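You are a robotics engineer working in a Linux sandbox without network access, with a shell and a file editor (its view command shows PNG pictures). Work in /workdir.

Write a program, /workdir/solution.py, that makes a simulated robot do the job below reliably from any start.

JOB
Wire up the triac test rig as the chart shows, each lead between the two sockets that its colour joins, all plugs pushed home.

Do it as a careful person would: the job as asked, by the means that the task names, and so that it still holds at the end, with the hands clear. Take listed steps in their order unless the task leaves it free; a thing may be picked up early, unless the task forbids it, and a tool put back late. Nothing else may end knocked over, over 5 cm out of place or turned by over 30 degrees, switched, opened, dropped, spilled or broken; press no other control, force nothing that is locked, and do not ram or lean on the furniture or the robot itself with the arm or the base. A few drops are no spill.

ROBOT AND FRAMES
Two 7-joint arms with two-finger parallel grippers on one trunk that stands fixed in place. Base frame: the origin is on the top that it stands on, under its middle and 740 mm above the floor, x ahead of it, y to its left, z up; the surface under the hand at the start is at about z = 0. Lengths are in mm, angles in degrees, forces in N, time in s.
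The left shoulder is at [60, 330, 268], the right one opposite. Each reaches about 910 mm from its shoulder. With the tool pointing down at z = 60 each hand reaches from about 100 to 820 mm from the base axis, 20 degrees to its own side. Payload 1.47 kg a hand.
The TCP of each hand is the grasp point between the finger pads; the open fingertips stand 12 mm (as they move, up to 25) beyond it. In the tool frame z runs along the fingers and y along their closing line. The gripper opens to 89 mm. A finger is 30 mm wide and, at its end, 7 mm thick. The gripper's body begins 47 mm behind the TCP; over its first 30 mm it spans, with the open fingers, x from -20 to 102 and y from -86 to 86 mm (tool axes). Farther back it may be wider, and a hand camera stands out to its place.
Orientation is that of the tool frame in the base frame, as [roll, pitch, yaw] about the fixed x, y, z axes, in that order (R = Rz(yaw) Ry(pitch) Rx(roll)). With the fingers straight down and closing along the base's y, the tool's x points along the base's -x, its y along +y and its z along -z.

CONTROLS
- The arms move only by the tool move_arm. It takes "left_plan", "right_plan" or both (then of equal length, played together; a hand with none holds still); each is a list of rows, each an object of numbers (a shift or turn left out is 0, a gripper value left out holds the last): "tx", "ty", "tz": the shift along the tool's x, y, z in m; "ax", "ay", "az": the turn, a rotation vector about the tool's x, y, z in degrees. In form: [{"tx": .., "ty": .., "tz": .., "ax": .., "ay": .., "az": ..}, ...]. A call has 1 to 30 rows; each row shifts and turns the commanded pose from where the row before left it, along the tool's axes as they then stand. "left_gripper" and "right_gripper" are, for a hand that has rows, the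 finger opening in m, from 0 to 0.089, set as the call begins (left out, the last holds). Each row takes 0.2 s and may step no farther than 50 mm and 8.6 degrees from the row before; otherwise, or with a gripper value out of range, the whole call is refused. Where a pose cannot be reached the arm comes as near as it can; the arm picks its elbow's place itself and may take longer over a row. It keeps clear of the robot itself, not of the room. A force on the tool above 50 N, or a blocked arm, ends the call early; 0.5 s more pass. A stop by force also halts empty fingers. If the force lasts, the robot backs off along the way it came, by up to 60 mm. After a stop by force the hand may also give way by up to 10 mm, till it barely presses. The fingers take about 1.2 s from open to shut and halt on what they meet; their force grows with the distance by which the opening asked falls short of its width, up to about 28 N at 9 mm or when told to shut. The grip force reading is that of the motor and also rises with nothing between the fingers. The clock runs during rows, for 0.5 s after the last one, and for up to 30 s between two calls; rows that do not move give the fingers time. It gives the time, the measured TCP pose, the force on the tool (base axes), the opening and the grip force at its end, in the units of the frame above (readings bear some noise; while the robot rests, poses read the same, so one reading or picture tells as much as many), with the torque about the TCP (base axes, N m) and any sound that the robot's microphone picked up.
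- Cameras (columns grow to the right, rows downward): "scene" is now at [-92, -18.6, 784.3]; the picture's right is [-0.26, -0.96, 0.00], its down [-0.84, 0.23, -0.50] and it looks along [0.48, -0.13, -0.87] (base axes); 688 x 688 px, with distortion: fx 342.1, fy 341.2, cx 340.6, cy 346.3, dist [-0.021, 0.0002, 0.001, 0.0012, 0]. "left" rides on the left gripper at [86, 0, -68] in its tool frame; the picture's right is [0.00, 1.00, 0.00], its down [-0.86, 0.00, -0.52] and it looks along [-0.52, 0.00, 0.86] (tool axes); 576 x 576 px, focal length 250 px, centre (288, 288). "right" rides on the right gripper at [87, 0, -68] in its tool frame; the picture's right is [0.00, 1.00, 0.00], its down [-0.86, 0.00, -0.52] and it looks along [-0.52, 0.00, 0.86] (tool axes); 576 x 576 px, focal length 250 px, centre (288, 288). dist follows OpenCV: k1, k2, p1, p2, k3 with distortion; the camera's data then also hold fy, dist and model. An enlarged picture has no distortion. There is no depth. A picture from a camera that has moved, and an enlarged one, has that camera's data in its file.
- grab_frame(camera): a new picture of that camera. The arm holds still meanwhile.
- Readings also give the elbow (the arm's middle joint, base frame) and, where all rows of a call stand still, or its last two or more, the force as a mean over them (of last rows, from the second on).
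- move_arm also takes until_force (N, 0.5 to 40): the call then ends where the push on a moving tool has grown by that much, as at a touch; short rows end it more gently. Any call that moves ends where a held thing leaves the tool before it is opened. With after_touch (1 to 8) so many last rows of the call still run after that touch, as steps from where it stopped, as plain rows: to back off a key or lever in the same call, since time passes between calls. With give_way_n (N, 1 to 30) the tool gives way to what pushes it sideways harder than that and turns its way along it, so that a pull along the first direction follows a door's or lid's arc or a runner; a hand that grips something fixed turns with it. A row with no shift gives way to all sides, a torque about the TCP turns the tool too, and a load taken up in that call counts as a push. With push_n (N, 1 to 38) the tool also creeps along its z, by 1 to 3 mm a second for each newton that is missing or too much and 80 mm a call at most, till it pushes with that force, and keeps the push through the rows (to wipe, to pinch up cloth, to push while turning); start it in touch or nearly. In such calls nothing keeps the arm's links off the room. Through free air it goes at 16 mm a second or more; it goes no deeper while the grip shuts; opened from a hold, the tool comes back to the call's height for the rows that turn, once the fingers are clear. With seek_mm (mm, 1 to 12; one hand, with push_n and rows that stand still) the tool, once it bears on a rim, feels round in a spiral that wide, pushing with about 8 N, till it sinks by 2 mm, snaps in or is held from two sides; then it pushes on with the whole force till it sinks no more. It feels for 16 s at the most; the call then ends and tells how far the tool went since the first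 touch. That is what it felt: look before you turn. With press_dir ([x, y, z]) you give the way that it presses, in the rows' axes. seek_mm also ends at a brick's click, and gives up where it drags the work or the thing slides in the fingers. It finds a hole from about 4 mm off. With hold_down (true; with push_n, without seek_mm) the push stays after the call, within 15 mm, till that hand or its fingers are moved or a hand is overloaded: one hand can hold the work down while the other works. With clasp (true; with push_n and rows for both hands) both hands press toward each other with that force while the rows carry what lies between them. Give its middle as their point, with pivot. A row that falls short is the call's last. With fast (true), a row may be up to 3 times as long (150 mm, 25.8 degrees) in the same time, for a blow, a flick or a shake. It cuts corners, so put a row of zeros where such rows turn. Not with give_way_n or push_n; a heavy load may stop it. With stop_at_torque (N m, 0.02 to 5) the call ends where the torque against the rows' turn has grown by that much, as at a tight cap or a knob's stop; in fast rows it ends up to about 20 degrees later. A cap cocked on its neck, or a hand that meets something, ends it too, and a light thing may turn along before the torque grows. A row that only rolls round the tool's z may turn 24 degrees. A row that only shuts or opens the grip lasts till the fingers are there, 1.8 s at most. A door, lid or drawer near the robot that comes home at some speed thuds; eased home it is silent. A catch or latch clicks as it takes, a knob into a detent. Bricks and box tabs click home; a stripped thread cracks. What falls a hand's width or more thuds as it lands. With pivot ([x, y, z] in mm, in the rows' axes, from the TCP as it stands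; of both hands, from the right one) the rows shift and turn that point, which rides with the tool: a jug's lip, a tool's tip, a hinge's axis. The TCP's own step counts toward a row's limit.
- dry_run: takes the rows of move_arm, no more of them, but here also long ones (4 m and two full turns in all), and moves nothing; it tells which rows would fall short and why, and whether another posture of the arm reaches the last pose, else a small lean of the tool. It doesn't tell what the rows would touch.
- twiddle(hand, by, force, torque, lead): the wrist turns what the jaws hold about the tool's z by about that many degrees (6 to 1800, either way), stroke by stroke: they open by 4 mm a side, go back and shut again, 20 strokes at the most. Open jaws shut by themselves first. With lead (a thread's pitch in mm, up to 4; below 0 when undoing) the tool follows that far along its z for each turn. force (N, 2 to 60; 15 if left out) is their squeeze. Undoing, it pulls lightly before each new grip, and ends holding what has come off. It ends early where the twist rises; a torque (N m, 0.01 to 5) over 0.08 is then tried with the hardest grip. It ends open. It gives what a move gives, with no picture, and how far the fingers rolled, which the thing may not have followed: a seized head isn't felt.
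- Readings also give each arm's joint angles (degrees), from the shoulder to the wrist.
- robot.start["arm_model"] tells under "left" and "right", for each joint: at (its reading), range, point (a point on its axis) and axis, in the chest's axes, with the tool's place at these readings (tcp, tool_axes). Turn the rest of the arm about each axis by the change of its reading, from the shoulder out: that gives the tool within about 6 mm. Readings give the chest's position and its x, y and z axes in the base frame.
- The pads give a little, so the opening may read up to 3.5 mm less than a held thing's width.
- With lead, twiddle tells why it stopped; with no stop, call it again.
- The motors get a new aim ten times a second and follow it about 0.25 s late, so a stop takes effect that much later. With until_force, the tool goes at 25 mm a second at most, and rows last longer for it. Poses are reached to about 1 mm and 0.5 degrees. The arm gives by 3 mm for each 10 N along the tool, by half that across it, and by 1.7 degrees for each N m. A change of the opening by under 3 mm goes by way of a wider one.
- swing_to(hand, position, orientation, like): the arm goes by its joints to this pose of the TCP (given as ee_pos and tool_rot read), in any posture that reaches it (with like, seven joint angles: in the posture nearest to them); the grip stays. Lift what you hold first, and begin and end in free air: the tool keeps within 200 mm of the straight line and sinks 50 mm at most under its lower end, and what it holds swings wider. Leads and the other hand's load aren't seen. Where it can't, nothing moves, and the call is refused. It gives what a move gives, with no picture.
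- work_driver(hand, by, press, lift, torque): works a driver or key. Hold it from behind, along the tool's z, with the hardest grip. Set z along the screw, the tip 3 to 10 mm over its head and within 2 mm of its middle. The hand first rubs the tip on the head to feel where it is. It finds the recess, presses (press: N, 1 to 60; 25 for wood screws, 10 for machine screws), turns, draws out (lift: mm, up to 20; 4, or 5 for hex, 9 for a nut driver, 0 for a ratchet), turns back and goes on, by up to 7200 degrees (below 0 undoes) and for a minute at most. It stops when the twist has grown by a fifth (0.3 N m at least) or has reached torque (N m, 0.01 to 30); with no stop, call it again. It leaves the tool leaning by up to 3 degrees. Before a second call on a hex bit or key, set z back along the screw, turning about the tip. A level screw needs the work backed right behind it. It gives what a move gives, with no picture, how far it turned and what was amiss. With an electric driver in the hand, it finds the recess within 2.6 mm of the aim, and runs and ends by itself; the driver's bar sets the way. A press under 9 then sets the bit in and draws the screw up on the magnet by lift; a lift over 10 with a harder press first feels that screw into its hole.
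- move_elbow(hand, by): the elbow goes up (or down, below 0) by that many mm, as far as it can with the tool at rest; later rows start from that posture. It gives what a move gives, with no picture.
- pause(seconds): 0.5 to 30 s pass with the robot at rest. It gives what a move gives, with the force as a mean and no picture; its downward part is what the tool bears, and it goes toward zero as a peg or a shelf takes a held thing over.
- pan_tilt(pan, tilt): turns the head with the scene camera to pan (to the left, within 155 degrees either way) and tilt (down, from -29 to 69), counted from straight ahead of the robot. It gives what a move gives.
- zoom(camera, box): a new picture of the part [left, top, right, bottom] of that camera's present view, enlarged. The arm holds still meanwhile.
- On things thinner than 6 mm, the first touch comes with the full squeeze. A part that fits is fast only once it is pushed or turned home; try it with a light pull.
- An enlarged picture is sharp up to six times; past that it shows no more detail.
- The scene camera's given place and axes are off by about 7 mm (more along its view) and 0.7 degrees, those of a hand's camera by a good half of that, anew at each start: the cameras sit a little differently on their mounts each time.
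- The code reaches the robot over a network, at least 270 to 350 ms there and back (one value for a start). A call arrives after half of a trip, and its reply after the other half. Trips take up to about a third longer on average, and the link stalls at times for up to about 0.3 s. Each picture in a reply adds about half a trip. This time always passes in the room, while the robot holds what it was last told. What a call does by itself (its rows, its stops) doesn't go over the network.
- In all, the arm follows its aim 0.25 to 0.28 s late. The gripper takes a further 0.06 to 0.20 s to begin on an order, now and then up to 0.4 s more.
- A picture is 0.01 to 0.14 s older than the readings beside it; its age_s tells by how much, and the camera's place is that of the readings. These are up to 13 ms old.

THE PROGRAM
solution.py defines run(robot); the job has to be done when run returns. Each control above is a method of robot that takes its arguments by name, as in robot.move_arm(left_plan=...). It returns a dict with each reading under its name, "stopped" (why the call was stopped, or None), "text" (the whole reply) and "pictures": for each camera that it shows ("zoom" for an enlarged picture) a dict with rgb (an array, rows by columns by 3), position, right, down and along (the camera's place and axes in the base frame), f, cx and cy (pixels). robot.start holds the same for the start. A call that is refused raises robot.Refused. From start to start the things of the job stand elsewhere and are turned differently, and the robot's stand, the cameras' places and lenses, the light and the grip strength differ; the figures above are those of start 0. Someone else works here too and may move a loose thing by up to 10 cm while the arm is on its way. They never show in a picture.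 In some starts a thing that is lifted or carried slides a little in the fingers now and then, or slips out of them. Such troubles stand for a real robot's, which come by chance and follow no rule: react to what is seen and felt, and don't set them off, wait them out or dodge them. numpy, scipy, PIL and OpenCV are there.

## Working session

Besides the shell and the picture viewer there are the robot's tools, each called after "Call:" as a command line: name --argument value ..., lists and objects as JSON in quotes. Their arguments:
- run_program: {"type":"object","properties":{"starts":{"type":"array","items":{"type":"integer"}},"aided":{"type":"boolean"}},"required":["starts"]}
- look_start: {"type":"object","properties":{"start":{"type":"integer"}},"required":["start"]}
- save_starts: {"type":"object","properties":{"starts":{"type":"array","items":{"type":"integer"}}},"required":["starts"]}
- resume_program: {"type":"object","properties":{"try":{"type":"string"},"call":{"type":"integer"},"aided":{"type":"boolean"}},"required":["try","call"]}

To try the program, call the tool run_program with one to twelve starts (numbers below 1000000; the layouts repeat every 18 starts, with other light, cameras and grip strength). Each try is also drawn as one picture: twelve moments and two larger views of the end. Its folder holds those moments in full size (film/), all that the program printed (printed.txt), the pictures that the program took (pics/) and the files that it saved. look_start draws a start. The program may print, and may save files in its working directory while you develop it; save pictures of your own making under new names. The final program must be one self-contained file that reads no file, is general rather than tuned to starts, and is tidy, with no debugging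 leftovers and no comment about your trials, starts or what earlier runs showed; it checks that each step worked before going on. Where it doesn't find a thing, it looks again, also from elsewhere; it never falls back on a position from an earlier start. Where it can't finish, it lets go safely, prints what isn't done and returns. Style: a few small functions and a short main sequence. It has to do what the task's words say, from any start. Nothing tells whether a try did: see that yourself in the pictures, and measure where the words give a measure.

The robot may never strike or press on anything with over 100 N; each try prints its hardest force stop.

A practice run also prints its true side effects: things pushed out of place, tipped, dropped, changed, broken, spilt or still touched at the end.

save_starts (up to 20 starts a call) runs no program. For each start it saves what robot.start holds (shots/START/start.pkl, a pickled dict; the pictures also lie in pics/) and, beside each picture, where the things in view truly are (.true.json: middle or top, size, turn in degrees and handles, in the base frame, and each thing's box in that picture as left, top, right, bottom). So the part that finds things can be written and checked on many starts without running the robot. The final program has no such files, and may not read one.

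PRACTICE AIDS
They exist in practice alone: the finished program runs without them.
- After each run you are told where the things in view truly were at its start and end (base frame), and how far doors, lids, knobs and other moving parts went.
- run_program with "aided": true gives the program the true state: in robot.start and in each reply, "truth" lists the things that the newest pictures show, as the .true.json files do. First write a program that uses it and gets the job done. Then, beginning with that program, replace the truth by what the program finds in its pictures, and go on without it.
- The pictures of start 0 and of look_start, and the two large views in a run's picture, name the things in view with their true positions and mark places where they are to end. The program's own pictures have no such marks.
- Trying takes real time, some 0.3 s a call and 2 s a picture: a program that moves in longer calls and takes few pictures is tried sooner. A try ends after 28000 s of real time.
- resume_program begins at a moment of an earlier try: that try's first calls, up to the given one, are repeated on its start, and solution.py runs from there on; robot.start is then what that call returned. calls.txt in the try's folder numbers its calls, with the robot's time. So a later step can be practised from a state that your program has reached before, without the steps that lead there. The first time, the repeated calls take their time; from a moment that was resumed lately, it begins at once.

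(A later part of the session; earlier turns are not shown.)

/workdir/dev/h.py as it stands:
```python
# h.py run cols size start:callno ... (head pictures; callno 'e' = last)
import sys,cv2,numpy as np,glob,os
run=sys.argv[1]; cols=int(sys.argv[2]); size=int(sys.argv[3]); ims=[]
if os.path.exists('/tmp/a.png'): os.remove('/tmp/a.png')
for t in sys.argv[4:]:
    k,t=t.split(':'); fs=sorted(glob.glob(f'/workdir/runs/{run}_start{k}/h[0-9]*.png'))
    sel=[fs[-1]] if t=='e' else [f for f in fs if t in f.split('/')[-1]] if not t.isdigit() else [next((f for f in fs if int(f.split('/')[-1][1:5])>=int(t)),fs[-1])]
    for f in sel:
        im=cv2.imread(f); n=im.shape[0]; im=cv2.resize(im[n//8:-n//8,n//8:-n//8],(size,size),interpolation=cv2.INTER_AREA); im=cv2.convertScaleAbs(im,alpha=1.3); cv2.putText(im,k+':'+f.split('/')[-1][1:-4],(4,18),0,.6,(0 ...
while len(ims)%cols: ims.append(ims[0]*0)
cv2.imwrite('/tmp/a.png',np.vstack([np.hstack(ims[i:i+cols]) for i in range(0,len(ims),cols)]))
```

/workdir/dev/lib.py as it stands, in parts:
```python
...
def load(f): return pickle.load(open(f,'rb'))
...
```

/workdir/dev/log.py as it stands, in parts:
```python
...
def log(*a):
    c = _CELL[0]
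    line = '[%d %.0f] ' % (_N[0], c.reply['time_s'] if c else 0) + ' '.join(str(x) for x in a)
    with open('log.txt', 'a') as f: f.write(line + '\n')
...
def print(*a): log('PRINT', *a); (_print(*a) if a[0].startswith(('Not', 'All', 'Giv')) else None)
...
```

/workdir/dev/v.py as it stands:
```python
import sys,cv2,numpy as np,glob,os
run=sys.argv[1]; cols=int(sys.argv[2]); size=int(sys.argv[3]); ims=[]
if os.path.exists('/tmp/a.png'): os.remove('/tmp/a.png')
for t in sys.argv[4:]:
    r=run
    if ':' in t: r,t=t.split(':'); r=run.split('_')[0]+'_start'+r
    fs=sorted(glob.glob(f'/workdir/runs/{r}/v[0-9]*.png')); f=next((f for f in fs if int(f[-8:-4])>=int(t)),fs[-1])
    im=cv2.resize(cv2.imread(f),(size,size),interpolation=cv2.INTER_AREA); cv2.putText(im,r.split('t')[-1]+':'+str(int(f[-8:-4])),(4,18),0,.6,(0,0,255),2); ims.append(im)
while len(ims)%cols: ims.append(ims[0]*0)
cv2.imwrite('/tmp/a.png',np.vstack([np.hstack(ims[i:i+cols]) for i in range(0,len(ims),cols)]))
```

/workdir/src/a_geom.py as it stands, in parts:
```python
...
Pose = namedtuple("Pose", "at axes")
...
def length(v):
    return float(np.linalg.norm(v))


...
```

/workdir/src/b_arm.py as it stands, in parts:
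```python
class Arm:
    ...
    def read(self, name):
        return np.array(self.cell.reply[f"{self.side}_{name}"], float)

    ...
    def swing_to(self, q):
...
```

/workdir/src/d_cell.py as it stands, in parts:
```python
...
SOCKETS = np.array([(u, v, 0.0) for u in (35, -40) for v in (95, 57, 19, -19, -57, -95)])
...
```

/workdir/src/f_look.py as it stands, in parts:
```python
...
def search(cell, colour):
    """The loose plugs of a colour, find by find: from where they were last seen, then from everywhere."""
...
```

View /tmp/a.png

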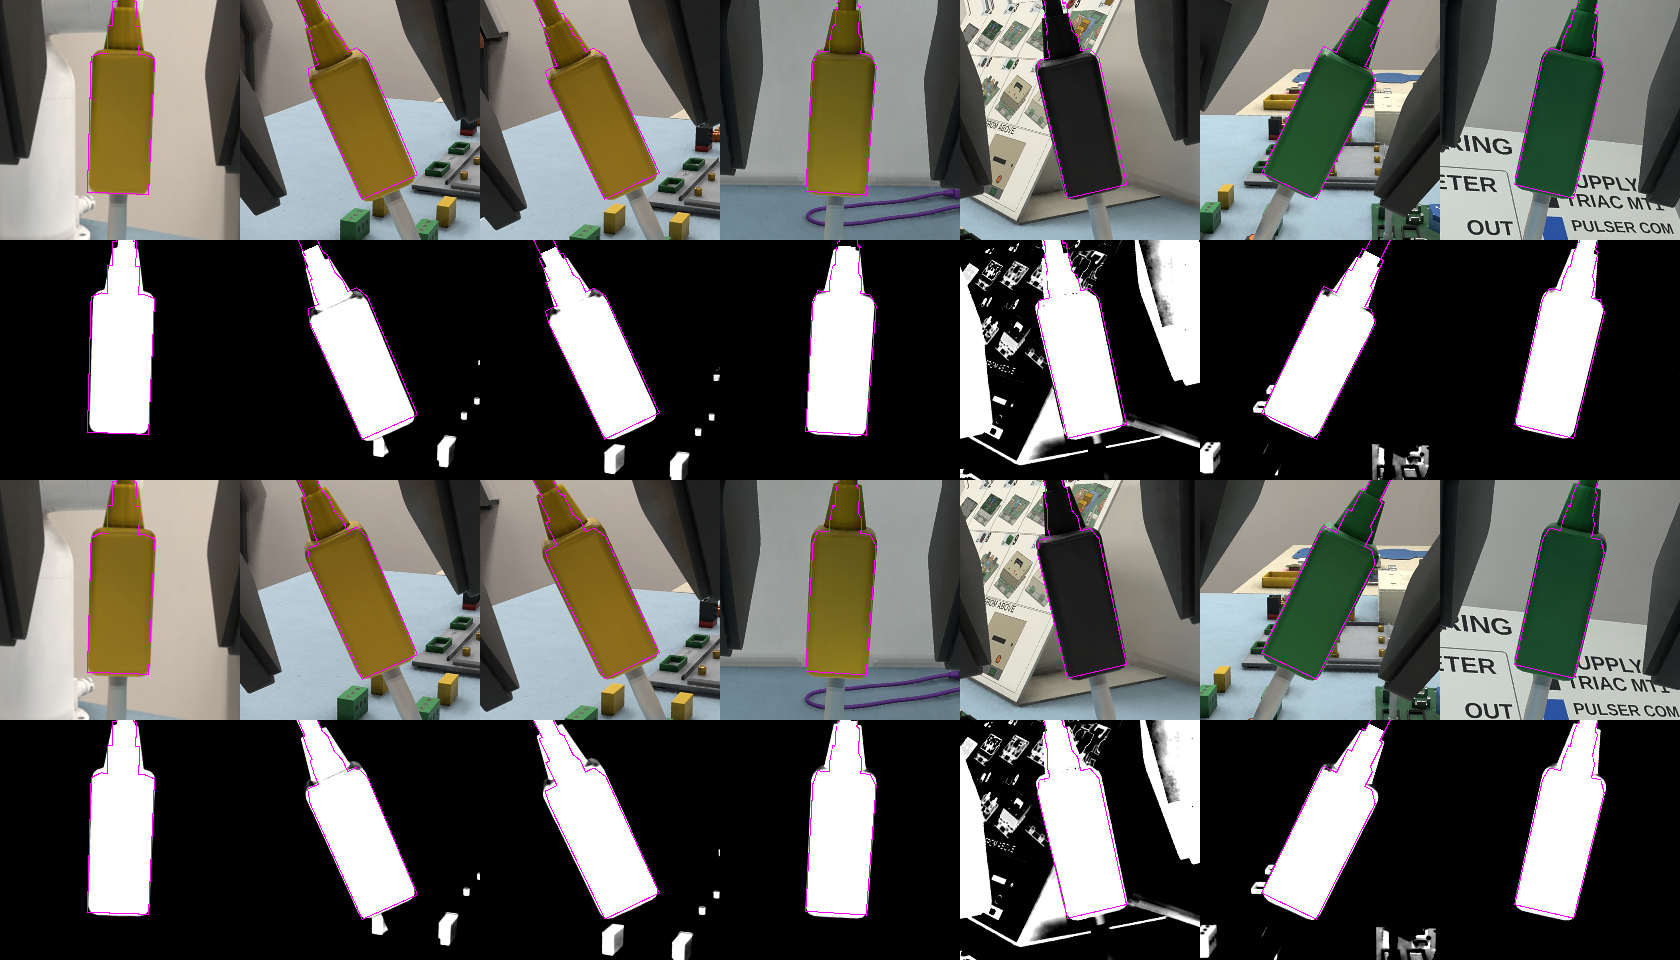

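```bash
cd /workdir/dev
cat > t_z.py <<'E'
from lib import *
for k in (0,1,2,3,4,5,7,9,14,15):
    st=load(glob.glob(f'/workdir/runs/018_start{k}/state*')[0]); rig=Pose(*st['rig']); S=rig.at+SOCKETS@rig.axes.T; last={}; out=[]
    for f in sorted(glob.glob(f'/workdir/runs/018_start{k}/v*.pkl')):
        for t in load(f)[4] or []:
            if t['name'].endswith(' plug'):
                c=np.array(t['centre']); d=np.linalg.norm(S[:,:2]-c[:2],axis=1); n=d.argmin()
                if d[n]<9 and 50<c[2]<73 and last.get(n,58)!=c[2]: out.append('%s %s@%d z%d t%d d%.0f;'%(f[-7:-4],t['name'][:3],n,c[2],t['tilt'],d[n])); last[n]=c[2]
    print(k,*out)
E
python t_z.py; cd ..; cat runs/01[4-8]_start*/log.txt | grep -E "move_arm|swing" | grep -oE "\} [a-z].*" | sed -E 's/row [0-9]+ \((left|right) hand\)://; s/\[.*//' | sort | uniq -c | sort -rn | head; grep -h -oE "heard: [a-z, ]+" runs/01[4-8]_start*/log.txt | sort | uniq -c; grep -il -E "slip|slid|left the|leaves" runs/*/log.txt runs/*/printed.txt
```

```text
0 247 yel@5 z62 t0 d2;
1 189 yel@2 z59 t1 d1; 207 yel@2 z58 t1 d1; 269 yel@5 z59 t1 d2;
2 136 yel@2 z59 t5 d1;
3
4 404 bla@0 z59 t1 d0; 540 gre@9 z60 t1 d1;
5 198 yel@5 z59 t1 d1; 210 yel@5 z61 t1 d1;
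7 404 bla@10 z62 t0 d1; 404 bla@0 z59 t1 d0; 476 bla@10 z61 t0 d1;
9
14 217 yel@5 z59 t1 d1;
15 359 yel@2 z59 t0 d4; 481 gre@9 z60 t2 d2;
    119 }  the force on the tool changed by as much as was as 
     78 } stopped in  the force on the tool changed by as much as was asked; the commanded pose now li 
     63 }  it sank and bears again, or is held from two sides 
     57 }  the force on the tool changed by as much as was a 
     52 } stopped in  it sank and bears again, or is held from two sides; the commanded pose is now th 
     36 }  it sank and bears again, or is held from two side 
      9 } stopped in  the force on the tool changed by as much as was asked; the commanded pose now l 
      2 } stopped in  the held thing left the tool; the commanded pose is now the measured one 
      2 }  the held thing left the tool; the commanded pose 
      2 }  the arm was blocked; the commanded pose is now th 
     33 heard: pop
      1 heard: pop, thud
    136 heard: snap
      1 heard: thud
runs/014_start5/log.txt
runs/016_start3/log.txt
runs/016_start8/log.txt
runs/016_start3/printed.txt
runs/016_start8/printed.txt
```

```bash
cd /workdir; python dev/h.py 018 6 320 0:pre 4:pre 9:pre 15:340 14:pre
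```

```text
(no output)
```

View /tmp/a.png

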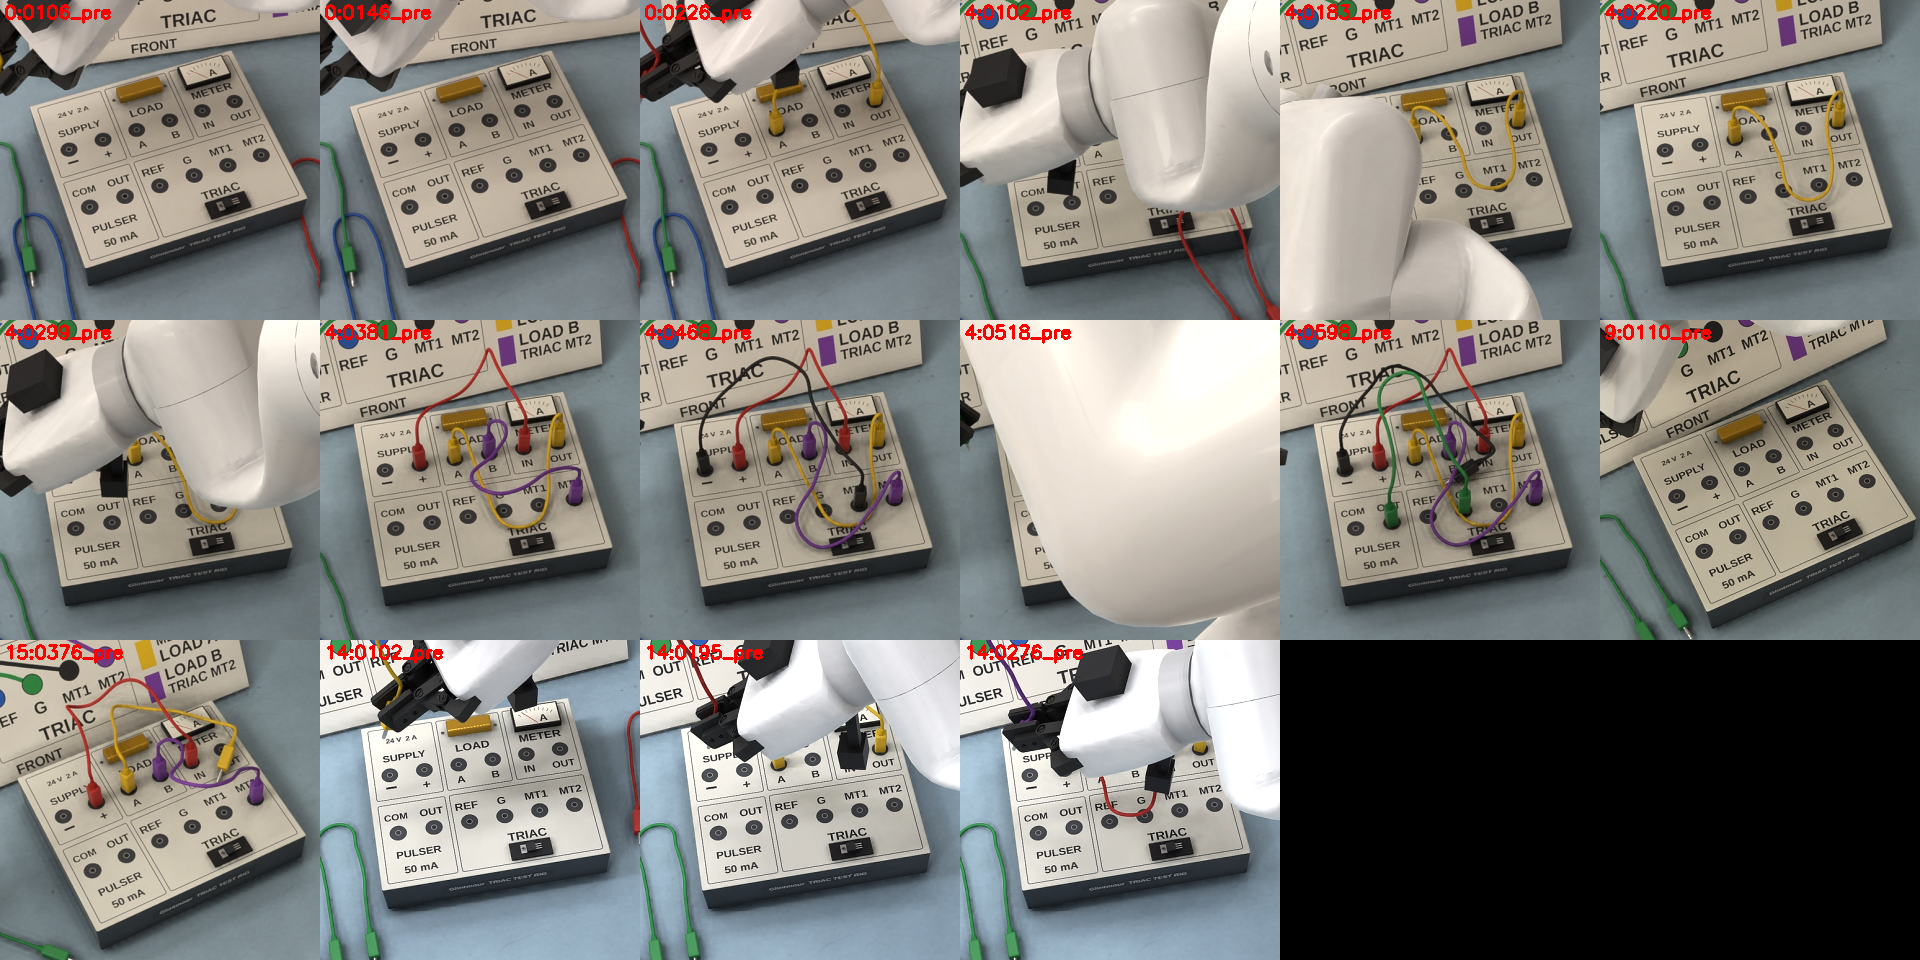

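```bash
cd /workdir; for kn in 0:119 4:193 5:356 7:275 4:478 7:482 7:580 4:613; do k=${kn%:*}; n=${kn#*:}; echo "== $kn"; grep -B9 -E "^\[$n .*PUSH False" runs/018_start$k/log.txt | awk '/INHAND/{b=""} {b=b"\n"$0} END{print b}' | grep -v until_force | sed -E 's/^\[[0-9 ]+\] +//; s/move_arm //; s/row . \(.*sides?//; s/the right tool went since the first //' | cut -c1-130 | tr '\n' '|'; echo; done; echo; grep -h -A1 "until_force': 3" runs/018_start*/log.txt | grep before | sed -E 's/.*\[(.*)\]/\1/' | awk '{printf "%d ", $3+.5}'; echo; grep -h "PUSH True" runs/018_start*/log.txt | sed -E 's/.*True \[([^]]*)\].*/\1/' | python -c "
import sys,numpy as np
a=np.array([[float(x) for x in l.split()] for l in sys.stdin]); print(len(a)); 
for i in range(3): print(np.percentile(a[:,i],[0,5,25,50,75,95,100]))"
```

```text
== 0:119
|INHAND over right err [ 1.8  0.2 -7.6] tilt 0/2 yaw 84/84 open 11.9 28.0|before [-0.3 -1.  14.3]|{'push_n': 9, 'seek_mm': 7}  ['touch: [2.2, -3.7, 0.0]']|PUSH False [ 1.9 -4.8 14.3] F [2.5 1.4 5.9] open 11.9|
== 4:193
|INHAND over left err [ 2.6 -0.4 -4.2] tilt 1/9 yaw 2/2 open 11.8 28.0|before [-1.9 -8.2 22.3]|{'push_n': 9, 'seek_mm': 7}  ['touch: [-0.9, -12.5, -10.3]']|before [ -2.7 -20.8  11.9]|before [ -2.2 -21.2  10.7]|before [ -2.2 -21.3  10.7]|PUSH False [ -2.1 -21.4  10.7] F [-1.2  0.2 21.1] open 11.8|
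== 5:356
|INHAND over left err [-0.8  0.4 -0.5] tilt 0/1 yaw 13/13 open 12.1 27.8|before [ 1.  -1.  16.4]|{'push_n': 9, 'seek_mm': 7}  ['touch: [0.9, 7.4, -0.1]']|PUSH False [ 1.6  6.4 16. ] F [-5.8  1.2 10.3] open 12.1|
== 7:275
|INHAND over left no truth open 11.9 22.1|before [-0.4  0.3 11.5]|before [-0.3  0.4 11. ]|before [-0.3  0.4 11. ]|PUSH False [-0.2  0.4 11. ] F [-1.   0.7 22.8] open 11.9|
== 4:478
|INHAND over left err [-0.1 -0.2 -5.6] tilt 0/5 yaw 3/2 open 11.9 27.8|before [ 0.5 -0.2 15.9]|{'push_n': 9, 'seek_mm': 7}  ['touch: [0.2, -2.6, -8.9]']|before [ 1.  -3.5  6.5]|before [ 1.  -3.2  3.9]|before [ 0.9 -3.2  3.7]|PUSH False [ 0.6 -3.7  1.6] F [ 0.  -0.1 20.3] open 11.9|
== 7:482
|INHAND over right err [ 1.8  0.  -5.8] tilt 0/1 yaw 84/84 open 12.2 21.6|before [ 0.9 -0.3 15.5]|{'push_n': 9, 'seek_mm': 7}  ['touch: [0.4, 4.3, -8.5]']|before [1.1 4.1 6. ]|before [0.9 4.  1.5]|before [0.8 4.1 1.3]|PUSH False [0.7 4.  1. ] F [-1.2 -0.5 20.6] open 12.2|
== 7:580
|INHAND over right err [ 0.7 -0.2 -1.1] tilt 0/1 yaw 84/84 open 12.0 21.9|before [ 0.7  1.2 10.2]|before [0.2 0.7 0.8]|before [-0.   0.7  0.7]|PUSH False [-0.1  0.7  0.7] F [-1.1  0.6 20.5] open 12.0|
== 4:613
|INHAND over right err [-0.   0.2 -3.7] tilt 0/5 yaw 73/73 open 11.9 27.6|before [ 0.8  0.5 12. ]|{'push_n': 9, 'seek_mm': 7}  ['touch: [0.0, -1.4, -4.8]']|before [ 0.8 -0.8  4.7]|before [ 0.8 -1.2  4.1]|before [ 0.6 -1.2  4. ]|PUSH False [ 0.5 -1.2  3.9] F [ 0.1  0.3 20. ] open 11.9|

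13 14 14 15 14 11 15 14 13 10 13 8 14 15 9 15 15 15 14 17 15 13 15 15 15 16 10 15 13 14 16 14 16 12 15 11 13 13 14 14 15 12 22 11 15 14 12 15 16 16 14 17 10 12 15 15 14 15 10 15 16 16 14 15 14 18 12 14 11 10 14 14 16 13 15 13 10 13 16 13 
70
[-0.5  -0.21  0.4   0.6   1.1   1.8   4.1 ]
[-6.3   -4.965 -2.875 -1.55   0.     3.865  4.8  ]
[-3.3   -3.02  -2.    -1.1   -0.3    0.755  1.8  ]
```

```bash
cd /workdir; awk '/LEAD purple/{f=1} f' runs/018_start0/log.txt | grep -v "settle none" | head -12 | cut -c1-170; awk '/LEAD black/{f=1} f' runs/018_start1/log.txt | grep -E "plug black|PICK" | cut -c1-170; grep survey runs/018_start0/log.txt | cut -c1-600; cat dev/t_kin.py; python dev/v.py 018_start0 4 480 0:40 0:247 0:250 1:349
```

```text
[244 515] LEAD purple [1, 2, 4, 5]
[244 515]   glance [ 255. -476.    0.]
[250 525]   plug purple [ 271. -509.    6.] h271 crowd 0.14 ['0247', '0250'] no truth
[250 525]   plug purple [ 250. -501.    6.] h236 crowd 0.20 ['0247', '0250'] no truth
[250 525]   PICK 0.2s right None
[251 530]   PICK 0.2s left None
[251 530]   glance [ 480. -412.    0.]
[257 545]   glance [ 180. -392.    0.]
[263 560]   plug purple [ 268. -508.   11.] h270 crowd 0.19 ['0260', '0263'] no truth
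[263 560]   plug purple [ 250. -502.    6.] h235 crowd 0.23 ['0260', '0263'] no truth
[263 560]   PICK 0.3s right None
[264 566]   PICK 0.2s left None
[352 731]   plug black [273. 245.   3.] h164 crowd 0.00 ['0349', '0352'] err [ 0.8  0.6 -3.2] tilt 89/90 yaw 74/74
[352 731]   plug black [262. 208.   3.] h164 crowd 0.00 ['0349', '0352'] err [ 0.7  0.2 -3.2] tilt 89/90 yaw 74/74
[352 731]   PICK 0.3s left None
[353 739]   PICK 0.3s right None
[393 816]   plug black [262. 209.   4.] h164 crowd 0.00 ['0390', '0393'] err [ 1.1 -0.3 -1.9] tilt 90/90 yaw 74/74
[393 816]   plug black [273. 245.   4.] h164 crowd 0.00 ['0390', '0393'] err [ 1.2  0.3 -1.9] tilt 90/90 yaw 74/74
[393 816]   PICK 0.5s left ('[262. 209.   4.] h164', 'toolz', [0.42, 0.0, -0.91], 'q', array([ 57., -14., -30., 136.,  -2.,  80.,  14.]))
[398 828]   plug black [262. 208.   4.] h163 crowd 0.00 ['0390', '0393', '0398'] err [ 0.9 -0.2 -1.7] tilt 94/90 yaw 73/74
[45 81] survey rig [ 380.1 -153.    48. ] wall -542.0 chart [ 659.4 -265.1  112.9] [ 0.6 -0.9 13.4 -0.2 -0.3  0.7] [ 1.8  3.6 -8.1 -0.2 -0.2  0.4] {'red': [(0.75, 197.0, -314.0), (0.72, 196.0, -277.0), (0.71, 197.0, -276.0)], 'yellow': [(0.77, 262.0, -432.0), (0.74, 254.0, -392.0), (0.0, 328.0, 406.0), (0.0, 267.0, 408.0), (0.0, 267.0, 398.0)], 'green': [(0.77, 312.0, 48.0), (0.66, 310.0, 9.0), (0.58, 310.0, 48.0), (0.48, 418.0, 396.0), (0.45, 416.0, 256.0), (0.31, 418.0, 323.0), (0.0, 327.0, 342.0), (0.0, 266.0, 334.0)], 'blue': [(0.8, 207.0, 18.0), (0.79, 207.0, -19.0)], 'purple': [(0.75, 25
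# kinematic dry run of the whole job with a fake robot
exec(open('/workdir/dev/t_plan0.py').read().split("if __name__")[0])
rng=np.random.default_rng(int(sys.argv[2]) if len(sys.argv)>2 else 0)
def setq(c,arm,q):
    p=arm.links(q)[1]; s=arm.side
    c.reply={**c.reply,s+'_joint angles':q,s+'_ee_pos':p.at,s+'_tool_rot':Rotation.from_matrix(p.axes).as_euler('xyz',True)}
STAT={}
def call(c,name,**k):
    c.reply={**c.reply,'stopped':None,'text':'snap'}
    if name=='swing_to': setq(c,getattr(c,k['hand']),np.array(k['like'])); STAT['t']+=3
    if name=='move_arm':
        n=max(len(k.get(a.side+'_plan',[])) for a in c.arms); STAT['t']+=.2*n+.9
        for i in range(n):
            for a in c.arms:
                rows=k.get(a.side+'_plan')
                if not rows or not rows[i]: continue
                r=list(rows[i].values()); g=compose(a.pose,Pose(np.array(r[:3])*1000,spin(np.radians(r[3:])))); q=a.solve(a.joints,g,12)
                if q is None or (q<LOW-3).any() or (q>HIGH+3).any(): print('   !! short',STAT['step'],a.side,a.joints.round()); raise Setback('short')
                setq(c,a,q); rm=a.room([q],20)
                if rm<-4 and STAT.get('said')!=STAT['step']: STAT['said']=STAT['step']; print('   !! room %.0f'%rm,STAT['step'],a.side,a.pose.at.round(),q.round())
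            ends=[a.plug for a in c.arms if a.hold]
            if len(ends)==2:
                d=length(ends[0].at-45*ends[0].axes[:,0]-ends[1].at+45*ends[1].axes[:,0]); STAT['d'][STAT['step']]=max(STAT['d'].get(STAT['step'],0),round(d))
        for a in c.arms:
            if a.side+'_gripper' in k: g=k[a.side+'_gripper']*1000; c.reply[a.side+'_opening']=max(g,12); c.reply[a.side+'_gripper_force']=28*(g==0)
    return c.reply
Cell.call=call
class NV: pass
Arm.snap=lambda *a: NV()
def take(cell,arm,colour,pick):
    arm.swing([pick.posture]); g=compose(pick.plug.pose,pick.hold); arm.move(backed(g,90),g); arm.hold,arm.ready=pick.hold,False; arm.grip(0)
    z=pick.hold.axes; print('  ',colour,arm.side[0],pick.plug.pose.at[:2].round(),'lean %.0f'%np.degrees(np.arcsin(z[0,2])),'flip'*int(z[0,0]<0),'open',pick.opening,end=' ')
HP=[None]; import os; TILT=float(os.environ.get('TILT',12)); KEEP=[None]
def plug_spots_(*a):
    if KEEP[0] is not None: KEEP[0]=None; return [HP[0]]
    c=STAT['c']; at=MEETING+rng.normal(0,[14,14,5]); p=plug_pose(at,rng.uniform(0,360),90); HP[0]=Pose(at,spin(np.radians(rng.normal(0,TILT,3)))@p.axes); return [HP[0]]
def wrap(n):
    f=globals()[n]
    def g(*a,**k): STAT['step']=n; return f(*a,**k)
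    globals()[n]=g
for n in('catch','hand_over','plug_in','pick_up'): wrap(n)
_th=turn_hanging
def turn_hanging(arm,angle): KEEP[0]=angle; HP[0]=swung(arm.other,HP[0],angle); _p('turn',angle,end=' '); _th(arm,angle)
_lo=lowering
def lowering(c,s,b): STAT['bow']=b; return _lo(c,s,b)
_mr=Cell.make_room
def mr(c,ways,opening=OPEN):
    q0=[a.joints for a in c.arms]; r=_mr(c,ways,opening)
    for a,q in zip(c.arms,q0):
        if length(a.joints-q)>1: _p('[sw %s %s %.0f]'%(STAT['step'][:4],a.side[0],length(a.joints-q)),end='')
    if not r and VERB:
        paths = in_step([[arm.pose] + way for arm, way in ways.items()], 25)
        P={arm: arm.follow(arm.joints, path[1:]) for arm, path in zip(ways, paths)}
        for a in ways:
            for i,q in enumerate(P[a]):
                o=P[a.other][i] if a.other in P else a.other.joints
                if q is None or (q<LOW).any() or (q>HIGH).any(): print('      no',STAT['step'],a.side,i,len(P[a]),'limit',P[a][i-1]); break
                if o is not None and (o>LOW).all() and (o<HIGH).all() and a.room([q],opening,[o])<=0:
                    B=a.balls(q,opening); sp=gaps(B[:,:3],c.obstacles())-B[:,3]; k=sp.argmin()
                    print('      no',STAT['step'],a.side,i,len(P[a]),'room %.0f'%a.room([q],opening,[o]),'obst ball',k,B[k].round(),'%.0f'%sp[k],'other %.0f'%apart(B[None],a.other.balls(o,OPEN)[None]),q.round()); break
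    return r
VERB=len(sys.argv)>3
Cell.make_room=mr
import os
if 'M' in os.environ: MEETING[:]=eval(os.environ['M'])
_p=print
def print(*a,**k):
    if 'lead:' in str(a[0]):
        STAT['n']=STAT.get('n',0)+1; _p(*a)
        if STAT['n']%2==0: raise StopIteration
    else: _p(*a,**k)
real=(plug_spots,rough_plug,Outline)
class FO:
    def __init__(s,*a): pass
    def match(s,f): return [1]
    def fit(s,p,f): return Fit(p,0,0)
fit_hanging=lambda v,c,p,rolls=0:(p,[1,1,1,1])
for s in eval(sys.argv[1]):
    plug_spots,rough_plug,Outline=real
    c,V=fake_cell(s); STAT.update(t=0,d={},c=c); print(s)
    for a in c.arms: setq(c,a,REST[a.side])
    P={}
    for side,spot,cols in(('right',np.array([280,-380,6.]),("red","yellow","purple")),('left',np.array([280,120,6.]),("black","blue","green"))):
        vs=[V[side+'z0'],V[side+'z1']]; note_floor(c,vs)
        for col in cols:
            ps=[settle(c,col,vs,rough_plug(vs,col,h,range(0,-95,-3),'xyzh')) for h in plug_spots(vs[0],col,plug_pose(spot,0),260) if vs[1].sees(h.at+CROSS).all()]
            P[col]=sorted(filter(None,ps),key=lambda p:p.crowding)
    plug_spots,rough_plug,Outline=plug_spots_,(lambda v,c,h,*a:h),FO
    search=lambda c,col:[P[col]]
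    for col in lead_order(c):
        STAT['colour']=col
        if not P[col]: print('  ',col,'not in the stored views'); c.plugged.update({m:0 for m in c.wiring[col]}); continue
        STAT['n']=0
        with suppress(StopIteration): wire_lead(c,col)
        print([m in c.plugged and round(heading_of(c.plugged[m].axes[:,2]@c.rig.axes)%360) for m in c.wiring[col]],'bow',STAT.get('bow'),flush=True)
        for a in c.arms: a.hold=None; setq(c,a,REST[a.side])
    print('   t',round(STAT['t']),STAT['d'])
```

View /tmp/a.png

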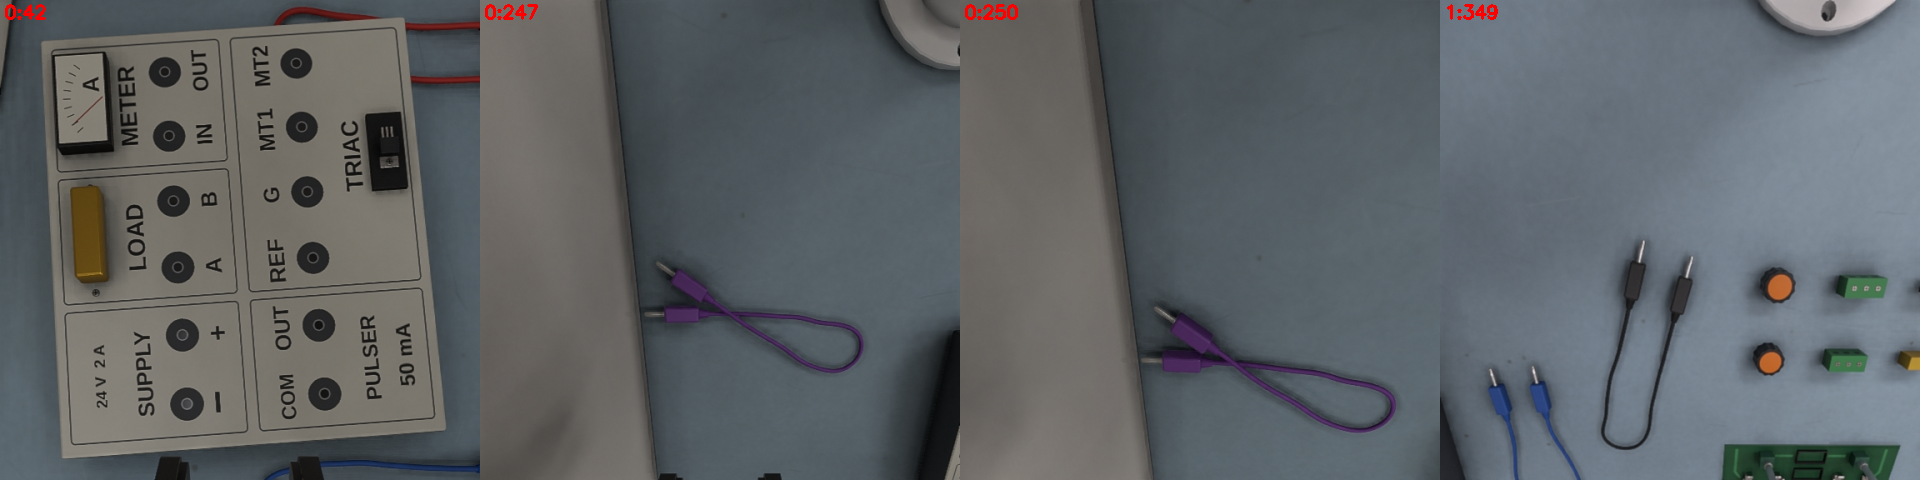

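```bash
cd /workdir/dev; cat > t_mv.py <<'E'
from lib import *
for run in sorted(glob.glob('/workdir/runs/01[78]_start*')):
    first={}; out=[]; done=set()
    import re
    L=open(run+'/log.txt').read()
    grip={}; col=None
    for l in L.split('\n'):
        m=re.search(r'LEAD (\w+)',l); col=m.group(1) if m else col
        if 'gripped' in l and col not in grip: grip[col]=int(l[1:].split()[0])
    for f in sorted(glob.glob(run+'/v*.pkl')):
        n=int(f[-8:-4])
        for t in load(f)[4] or []:
            if t['name'].endswith(' lead') or 'rig' in t['name']:
                c=np.array(t['centre']); nm=t['name']
                if n>=grip.get(nm.split()[0],9999)-1: continue
                if nm in first and length(c-first[nm])>6: out.append('%d %s %s;'%(n,nm,(c-first[nm]).tolist()))
                first[nm]=c
    print(run[-11:],grip,*out)
print({t['name'] for f in glob.glob('/workdir/runs/018_start3/v*.pkl') for t in load(f)[4] or []})
E
python t_mv.py
```

```text
/017_start0 {'blue': 56, 'green': 130, 'red': 206} 63 green lead [-56.0, -24.0, 0.0];
017_start14 {'blue': 57, 'green': 133, 'red': 209}
/017_start2 {'blue': 60, 'green': 134}
/017_start3 {'blue': 56, 'green': 132}
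/017_start4 {'blue': 56, 'green': 133} 63 green lead [-30.0, 31.0, -1.0];
/017_start9 {'blue': 99, 'green': 174}
/018_start0 {'yellow': 59, 'red': 179} 66 purple lead [-58.0, 29.0, 0.0];
/018_start1 {'yellow': 56, 'red': 200, 'purple': 280, 'black': 402}
018_start14 {'yellow': 55, 'red': 136, 'purple': 229, 'black': 311}
018_start15 {'yellow': 52, 'red': 134, 'purple': 226, 'black': 328, 'green': 409, 'blue': 492} 335 blue lead [61.0, 18.0, 15.0];
/018_start2 {'yellow': 55, 'red': 159, 'purple': 252, 'black': 331}
/018_start3 {'yellow': 55, 'red': 137, 'purple': 217, 'black': 299}
/018_start4 {'yellow': 55, 'red': 135, 'purple': 252, 'black': 333, 'green': 421, 'blue': 551}
/018_start5 {'yellow': 55, 'red': 137, 'purple': 221, 'black': 302} 291 blue lead [15.0, 33.0, 0.0];
/018_start7 {'yellow': 55, 'red': 136, 'purple': 218, 'black': 334, 'green': 415}
/018_start9 {'yellow': 63, 'red': 144}
{'blue lead', 'black plug', 'yellow plug', 'red plug', 'purple lead', 'green plug', 'red lead', 'blue plug', 'black lead', 'green lead', 'yellow lead'}
```

```bash
cd /workdir/dev; cat > t_trk.py <<'E'
from lib import *
import json
def head(run,f):
    # the matching json of the run's pics
    im=cv2.imread(f)[...,::-1].copy(); n=int(f.split('/')[-1][1:5])
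    for g in sorted(glob.glob(f'/workdir/runs/{run}/pics/*_zoom.png')):
        j=json.load(open(g[:-4]+'.json'))
        if j.get('camera','scene')=='scene' or True:
            if abs(j['position'][2]-784)<60 and j['f']>500: J=j
    return J,im
print(json.load(open('/workdir/runs/018_start5/pics/005_zoom.json')))
E
python t_trk.py; cd ..; python dev/h.py 018 6 320 5:yellow 5:red 5:purple 5:340 15:yellow 15:red 15:purple 15:black 15:green 7:red 7:purple 7:black
```

```text
{'position': [-92.6, -17.1, 779.5], 'right': [-0.2463, -0.9692, 0.0], 'down': [-0.8559, 0.2175, -0.4692], 'along': [0.4547, -0.1156, -0.8831], 'f': 693.7, 'cx': 405.0, 'cy': 457.8, 'age_s': 0.046}
```

View /tmp/a.png

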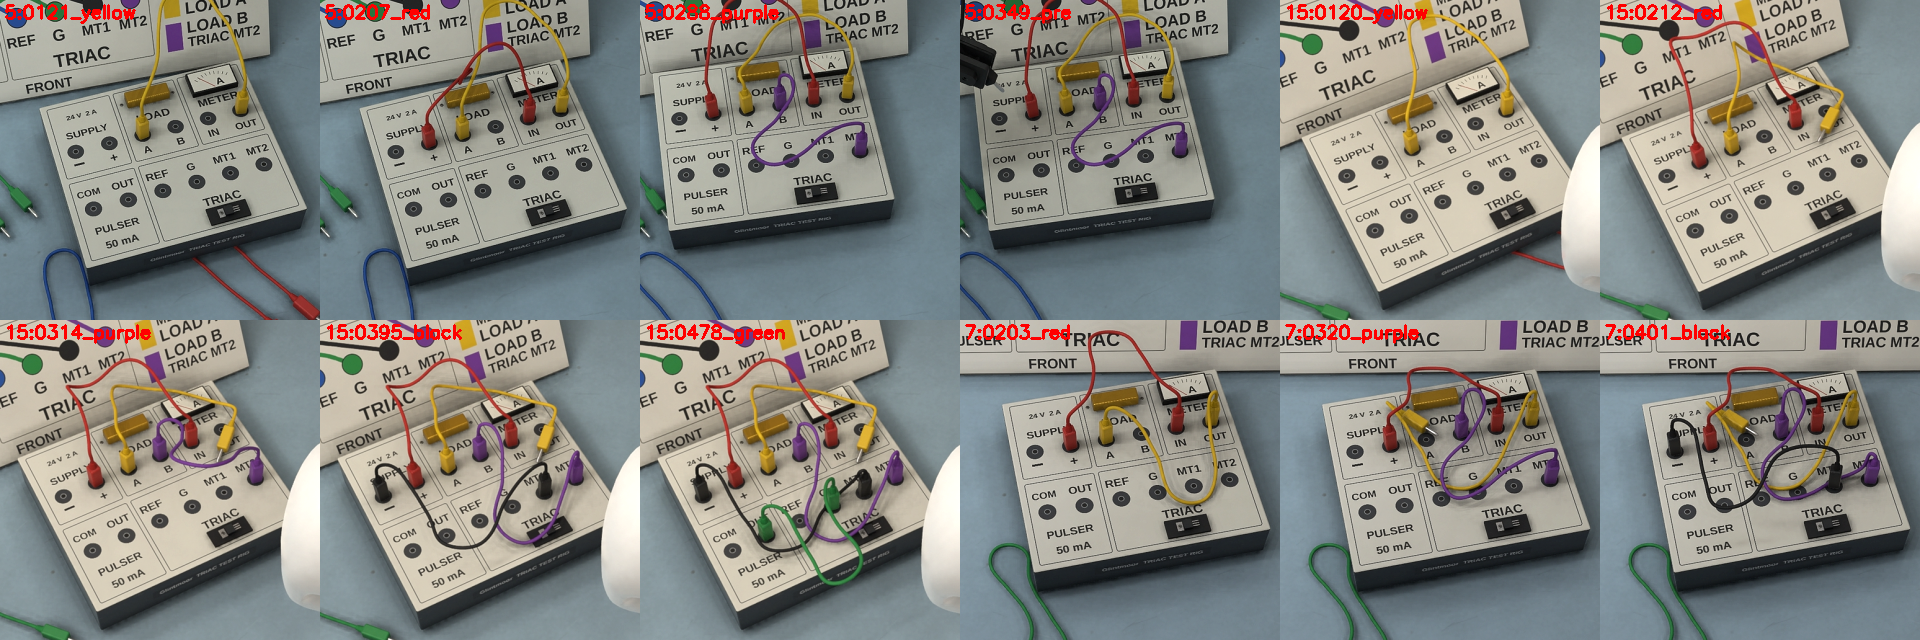

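```bash
cd /workdir; grep -E "^\[(18[0-9]|19[0-6]) " runs/018_start4/log.txt | cut -c1-200; grep survey runs/018_start4/log.txt | cut -c1-60; grep -h " over " runs/018_start4/log.txt | grep bow | cut -c1-100; python dev/h.py 018 3 600 4:185 4:221 7:268;  cat dev/t_plan0.py | head -30
```

```text
[182 378]   INHAND caught back -4.4 right err [ 0.   0.4 -2.2] tilt 20/19 yaw 44/46 open 12.2 28.0
[182 378]  PLUGIN
[184 385]   over 0.3s bow 50 ['[ 449. -154.   96.] h92', '[ 433. -252.   82.] h254']
[187 387]   INHAND over left err [ 2.6 -0.4 -4.2] tilt 1/9 yaw 2/2 open 11.8 28.0
[189 391]     move_arm {'until_force': 3} row 4 (left hand): the force on the tool changed by as much as was as []
[189 391]     before [-1.9 -8.2 22.3]
[190 394]     move_arm {'push_n': 9, 'seek_mm': 7} row 2 (left hand): it sank and bears again, or is held from two sides ['touch: [-0.9, -12.5, -10.3]']
[190 394]     before [ -2.7 -20.8  11.9]
[191 396]     before [ -2.2 -21.2  10.7]
[192 399]     before [ -2.2 -21.3  10.7]
[193 401]   PUSH False [ -2.1 -21.4  10.7] F [-1.2  0.2 21.1] open 11.8
[196 409] PRINT red lead: a plug does not go home
[196 409]  HANDOVER left
[41 77] survey rig [ 410.3 -196.7   48. ] wall -592.0 chart 
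[103 201]   over 0.3s bow 50 ['[ 446. -181.   87.] h93', '[ 435. -294.   87.] h253']
[184 385]   over 0.3s bow 50 ['[ 449. -154.   96.] h92', '[ 433. -252.   82.] h254']
[221 452]   over 0.3s bow 50 ['[ 454. -146.   89.] h93', '[ 438. -259.   87.] h253']
[300 617]   over 0.3s bow 50 ['[ 443. -219.   87.] h93', '[ 359. -284.   88.] h253']
[382 778]   over 0.3s bow 50 ['[ 457. -106.   86.] h93', '[ 364. -249.   88.] h253']
[469 961]   over 0.2s bow 50 ['[ 376. -136.   88.] h93', '[ 368. -213.   88.] h253']
[519 1052]   over 0.3s bow 50 ['[ 378. -134.   87.] h93', '[ 366. -209.   87.] h253']
[599 1219]   over 0.3s bow 50 ['[381. -97.  86.] h92', '[ 374. -173.   89.] h253']
exec(open('/workdir/dev/lib.py').read())
class Fake:
    class Refused(Exception): pass
def fake_cell(s):
    D,V,rig,fx=calibrated(s)
    r=Fake(); r.start=load(f'/workdir/shots/{s}/start.pkl')
    c=Cell(r); c.rig=rig
    c.wall=find_wall(View(r.start['pictures']['right'],fx[1]))+4
    up=turn(Y,30)@Z
    dots=two_rows(round_marks(V['head'],sheet(np.array([590,-100.,125]),up,Y,(260,420),1.5),24),up,Y,45)
    read_chart(c,V['head'],dots)
    for k in('left0','right0','cal0','leftz0','rightz0'): note_floor(c,[V[k]])
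    return c,V
if __name__=='__main__':
  ims=[]
  for s in eval(sys.argv[1]):
    c,V=fake_cell(s); print(s,'wall',c.wall,'rig',c.rig.at,'chart',c.chart.at, list(c.wiring.values())==[[1,4],[2,5],[7,9],[6,8],[3,11],[0,10]])
    print('   rest',{n:[p.at[:2].astype(int).tolist()+[round(heading_of(p.axes[:,0]))] for p in islice(resting_places(c,[m],c.socket(n)),2)] for n,m in((1,4),(2,5),(3,11))})
    ims.append(~c.covered*255)
    for side,spot,cols in(('right',np.array([280,-380,0.]),("red","yellow","purple")),('left',np.array([280,120,0.]),("black","blue","green"))):
        vs=[V[side+'z0'],V[side+'z1']]; note_floor(c,vs)
        for col in cols:
            plugs=[]
            for at,h in plug_spots(vs[0],col,spot,260):
                p=vs[1].sees(at+CROSS).all() and settle(c,col,vs,rough_plug(vs,col,at,h))
                if p: plugs.append(p)
            if not plugs: print('  ',col,'none'); continue
            t=time.time()
            try:
                p=make_plan(c,sorted(plugs,key=lambda p:p.crowding))
```

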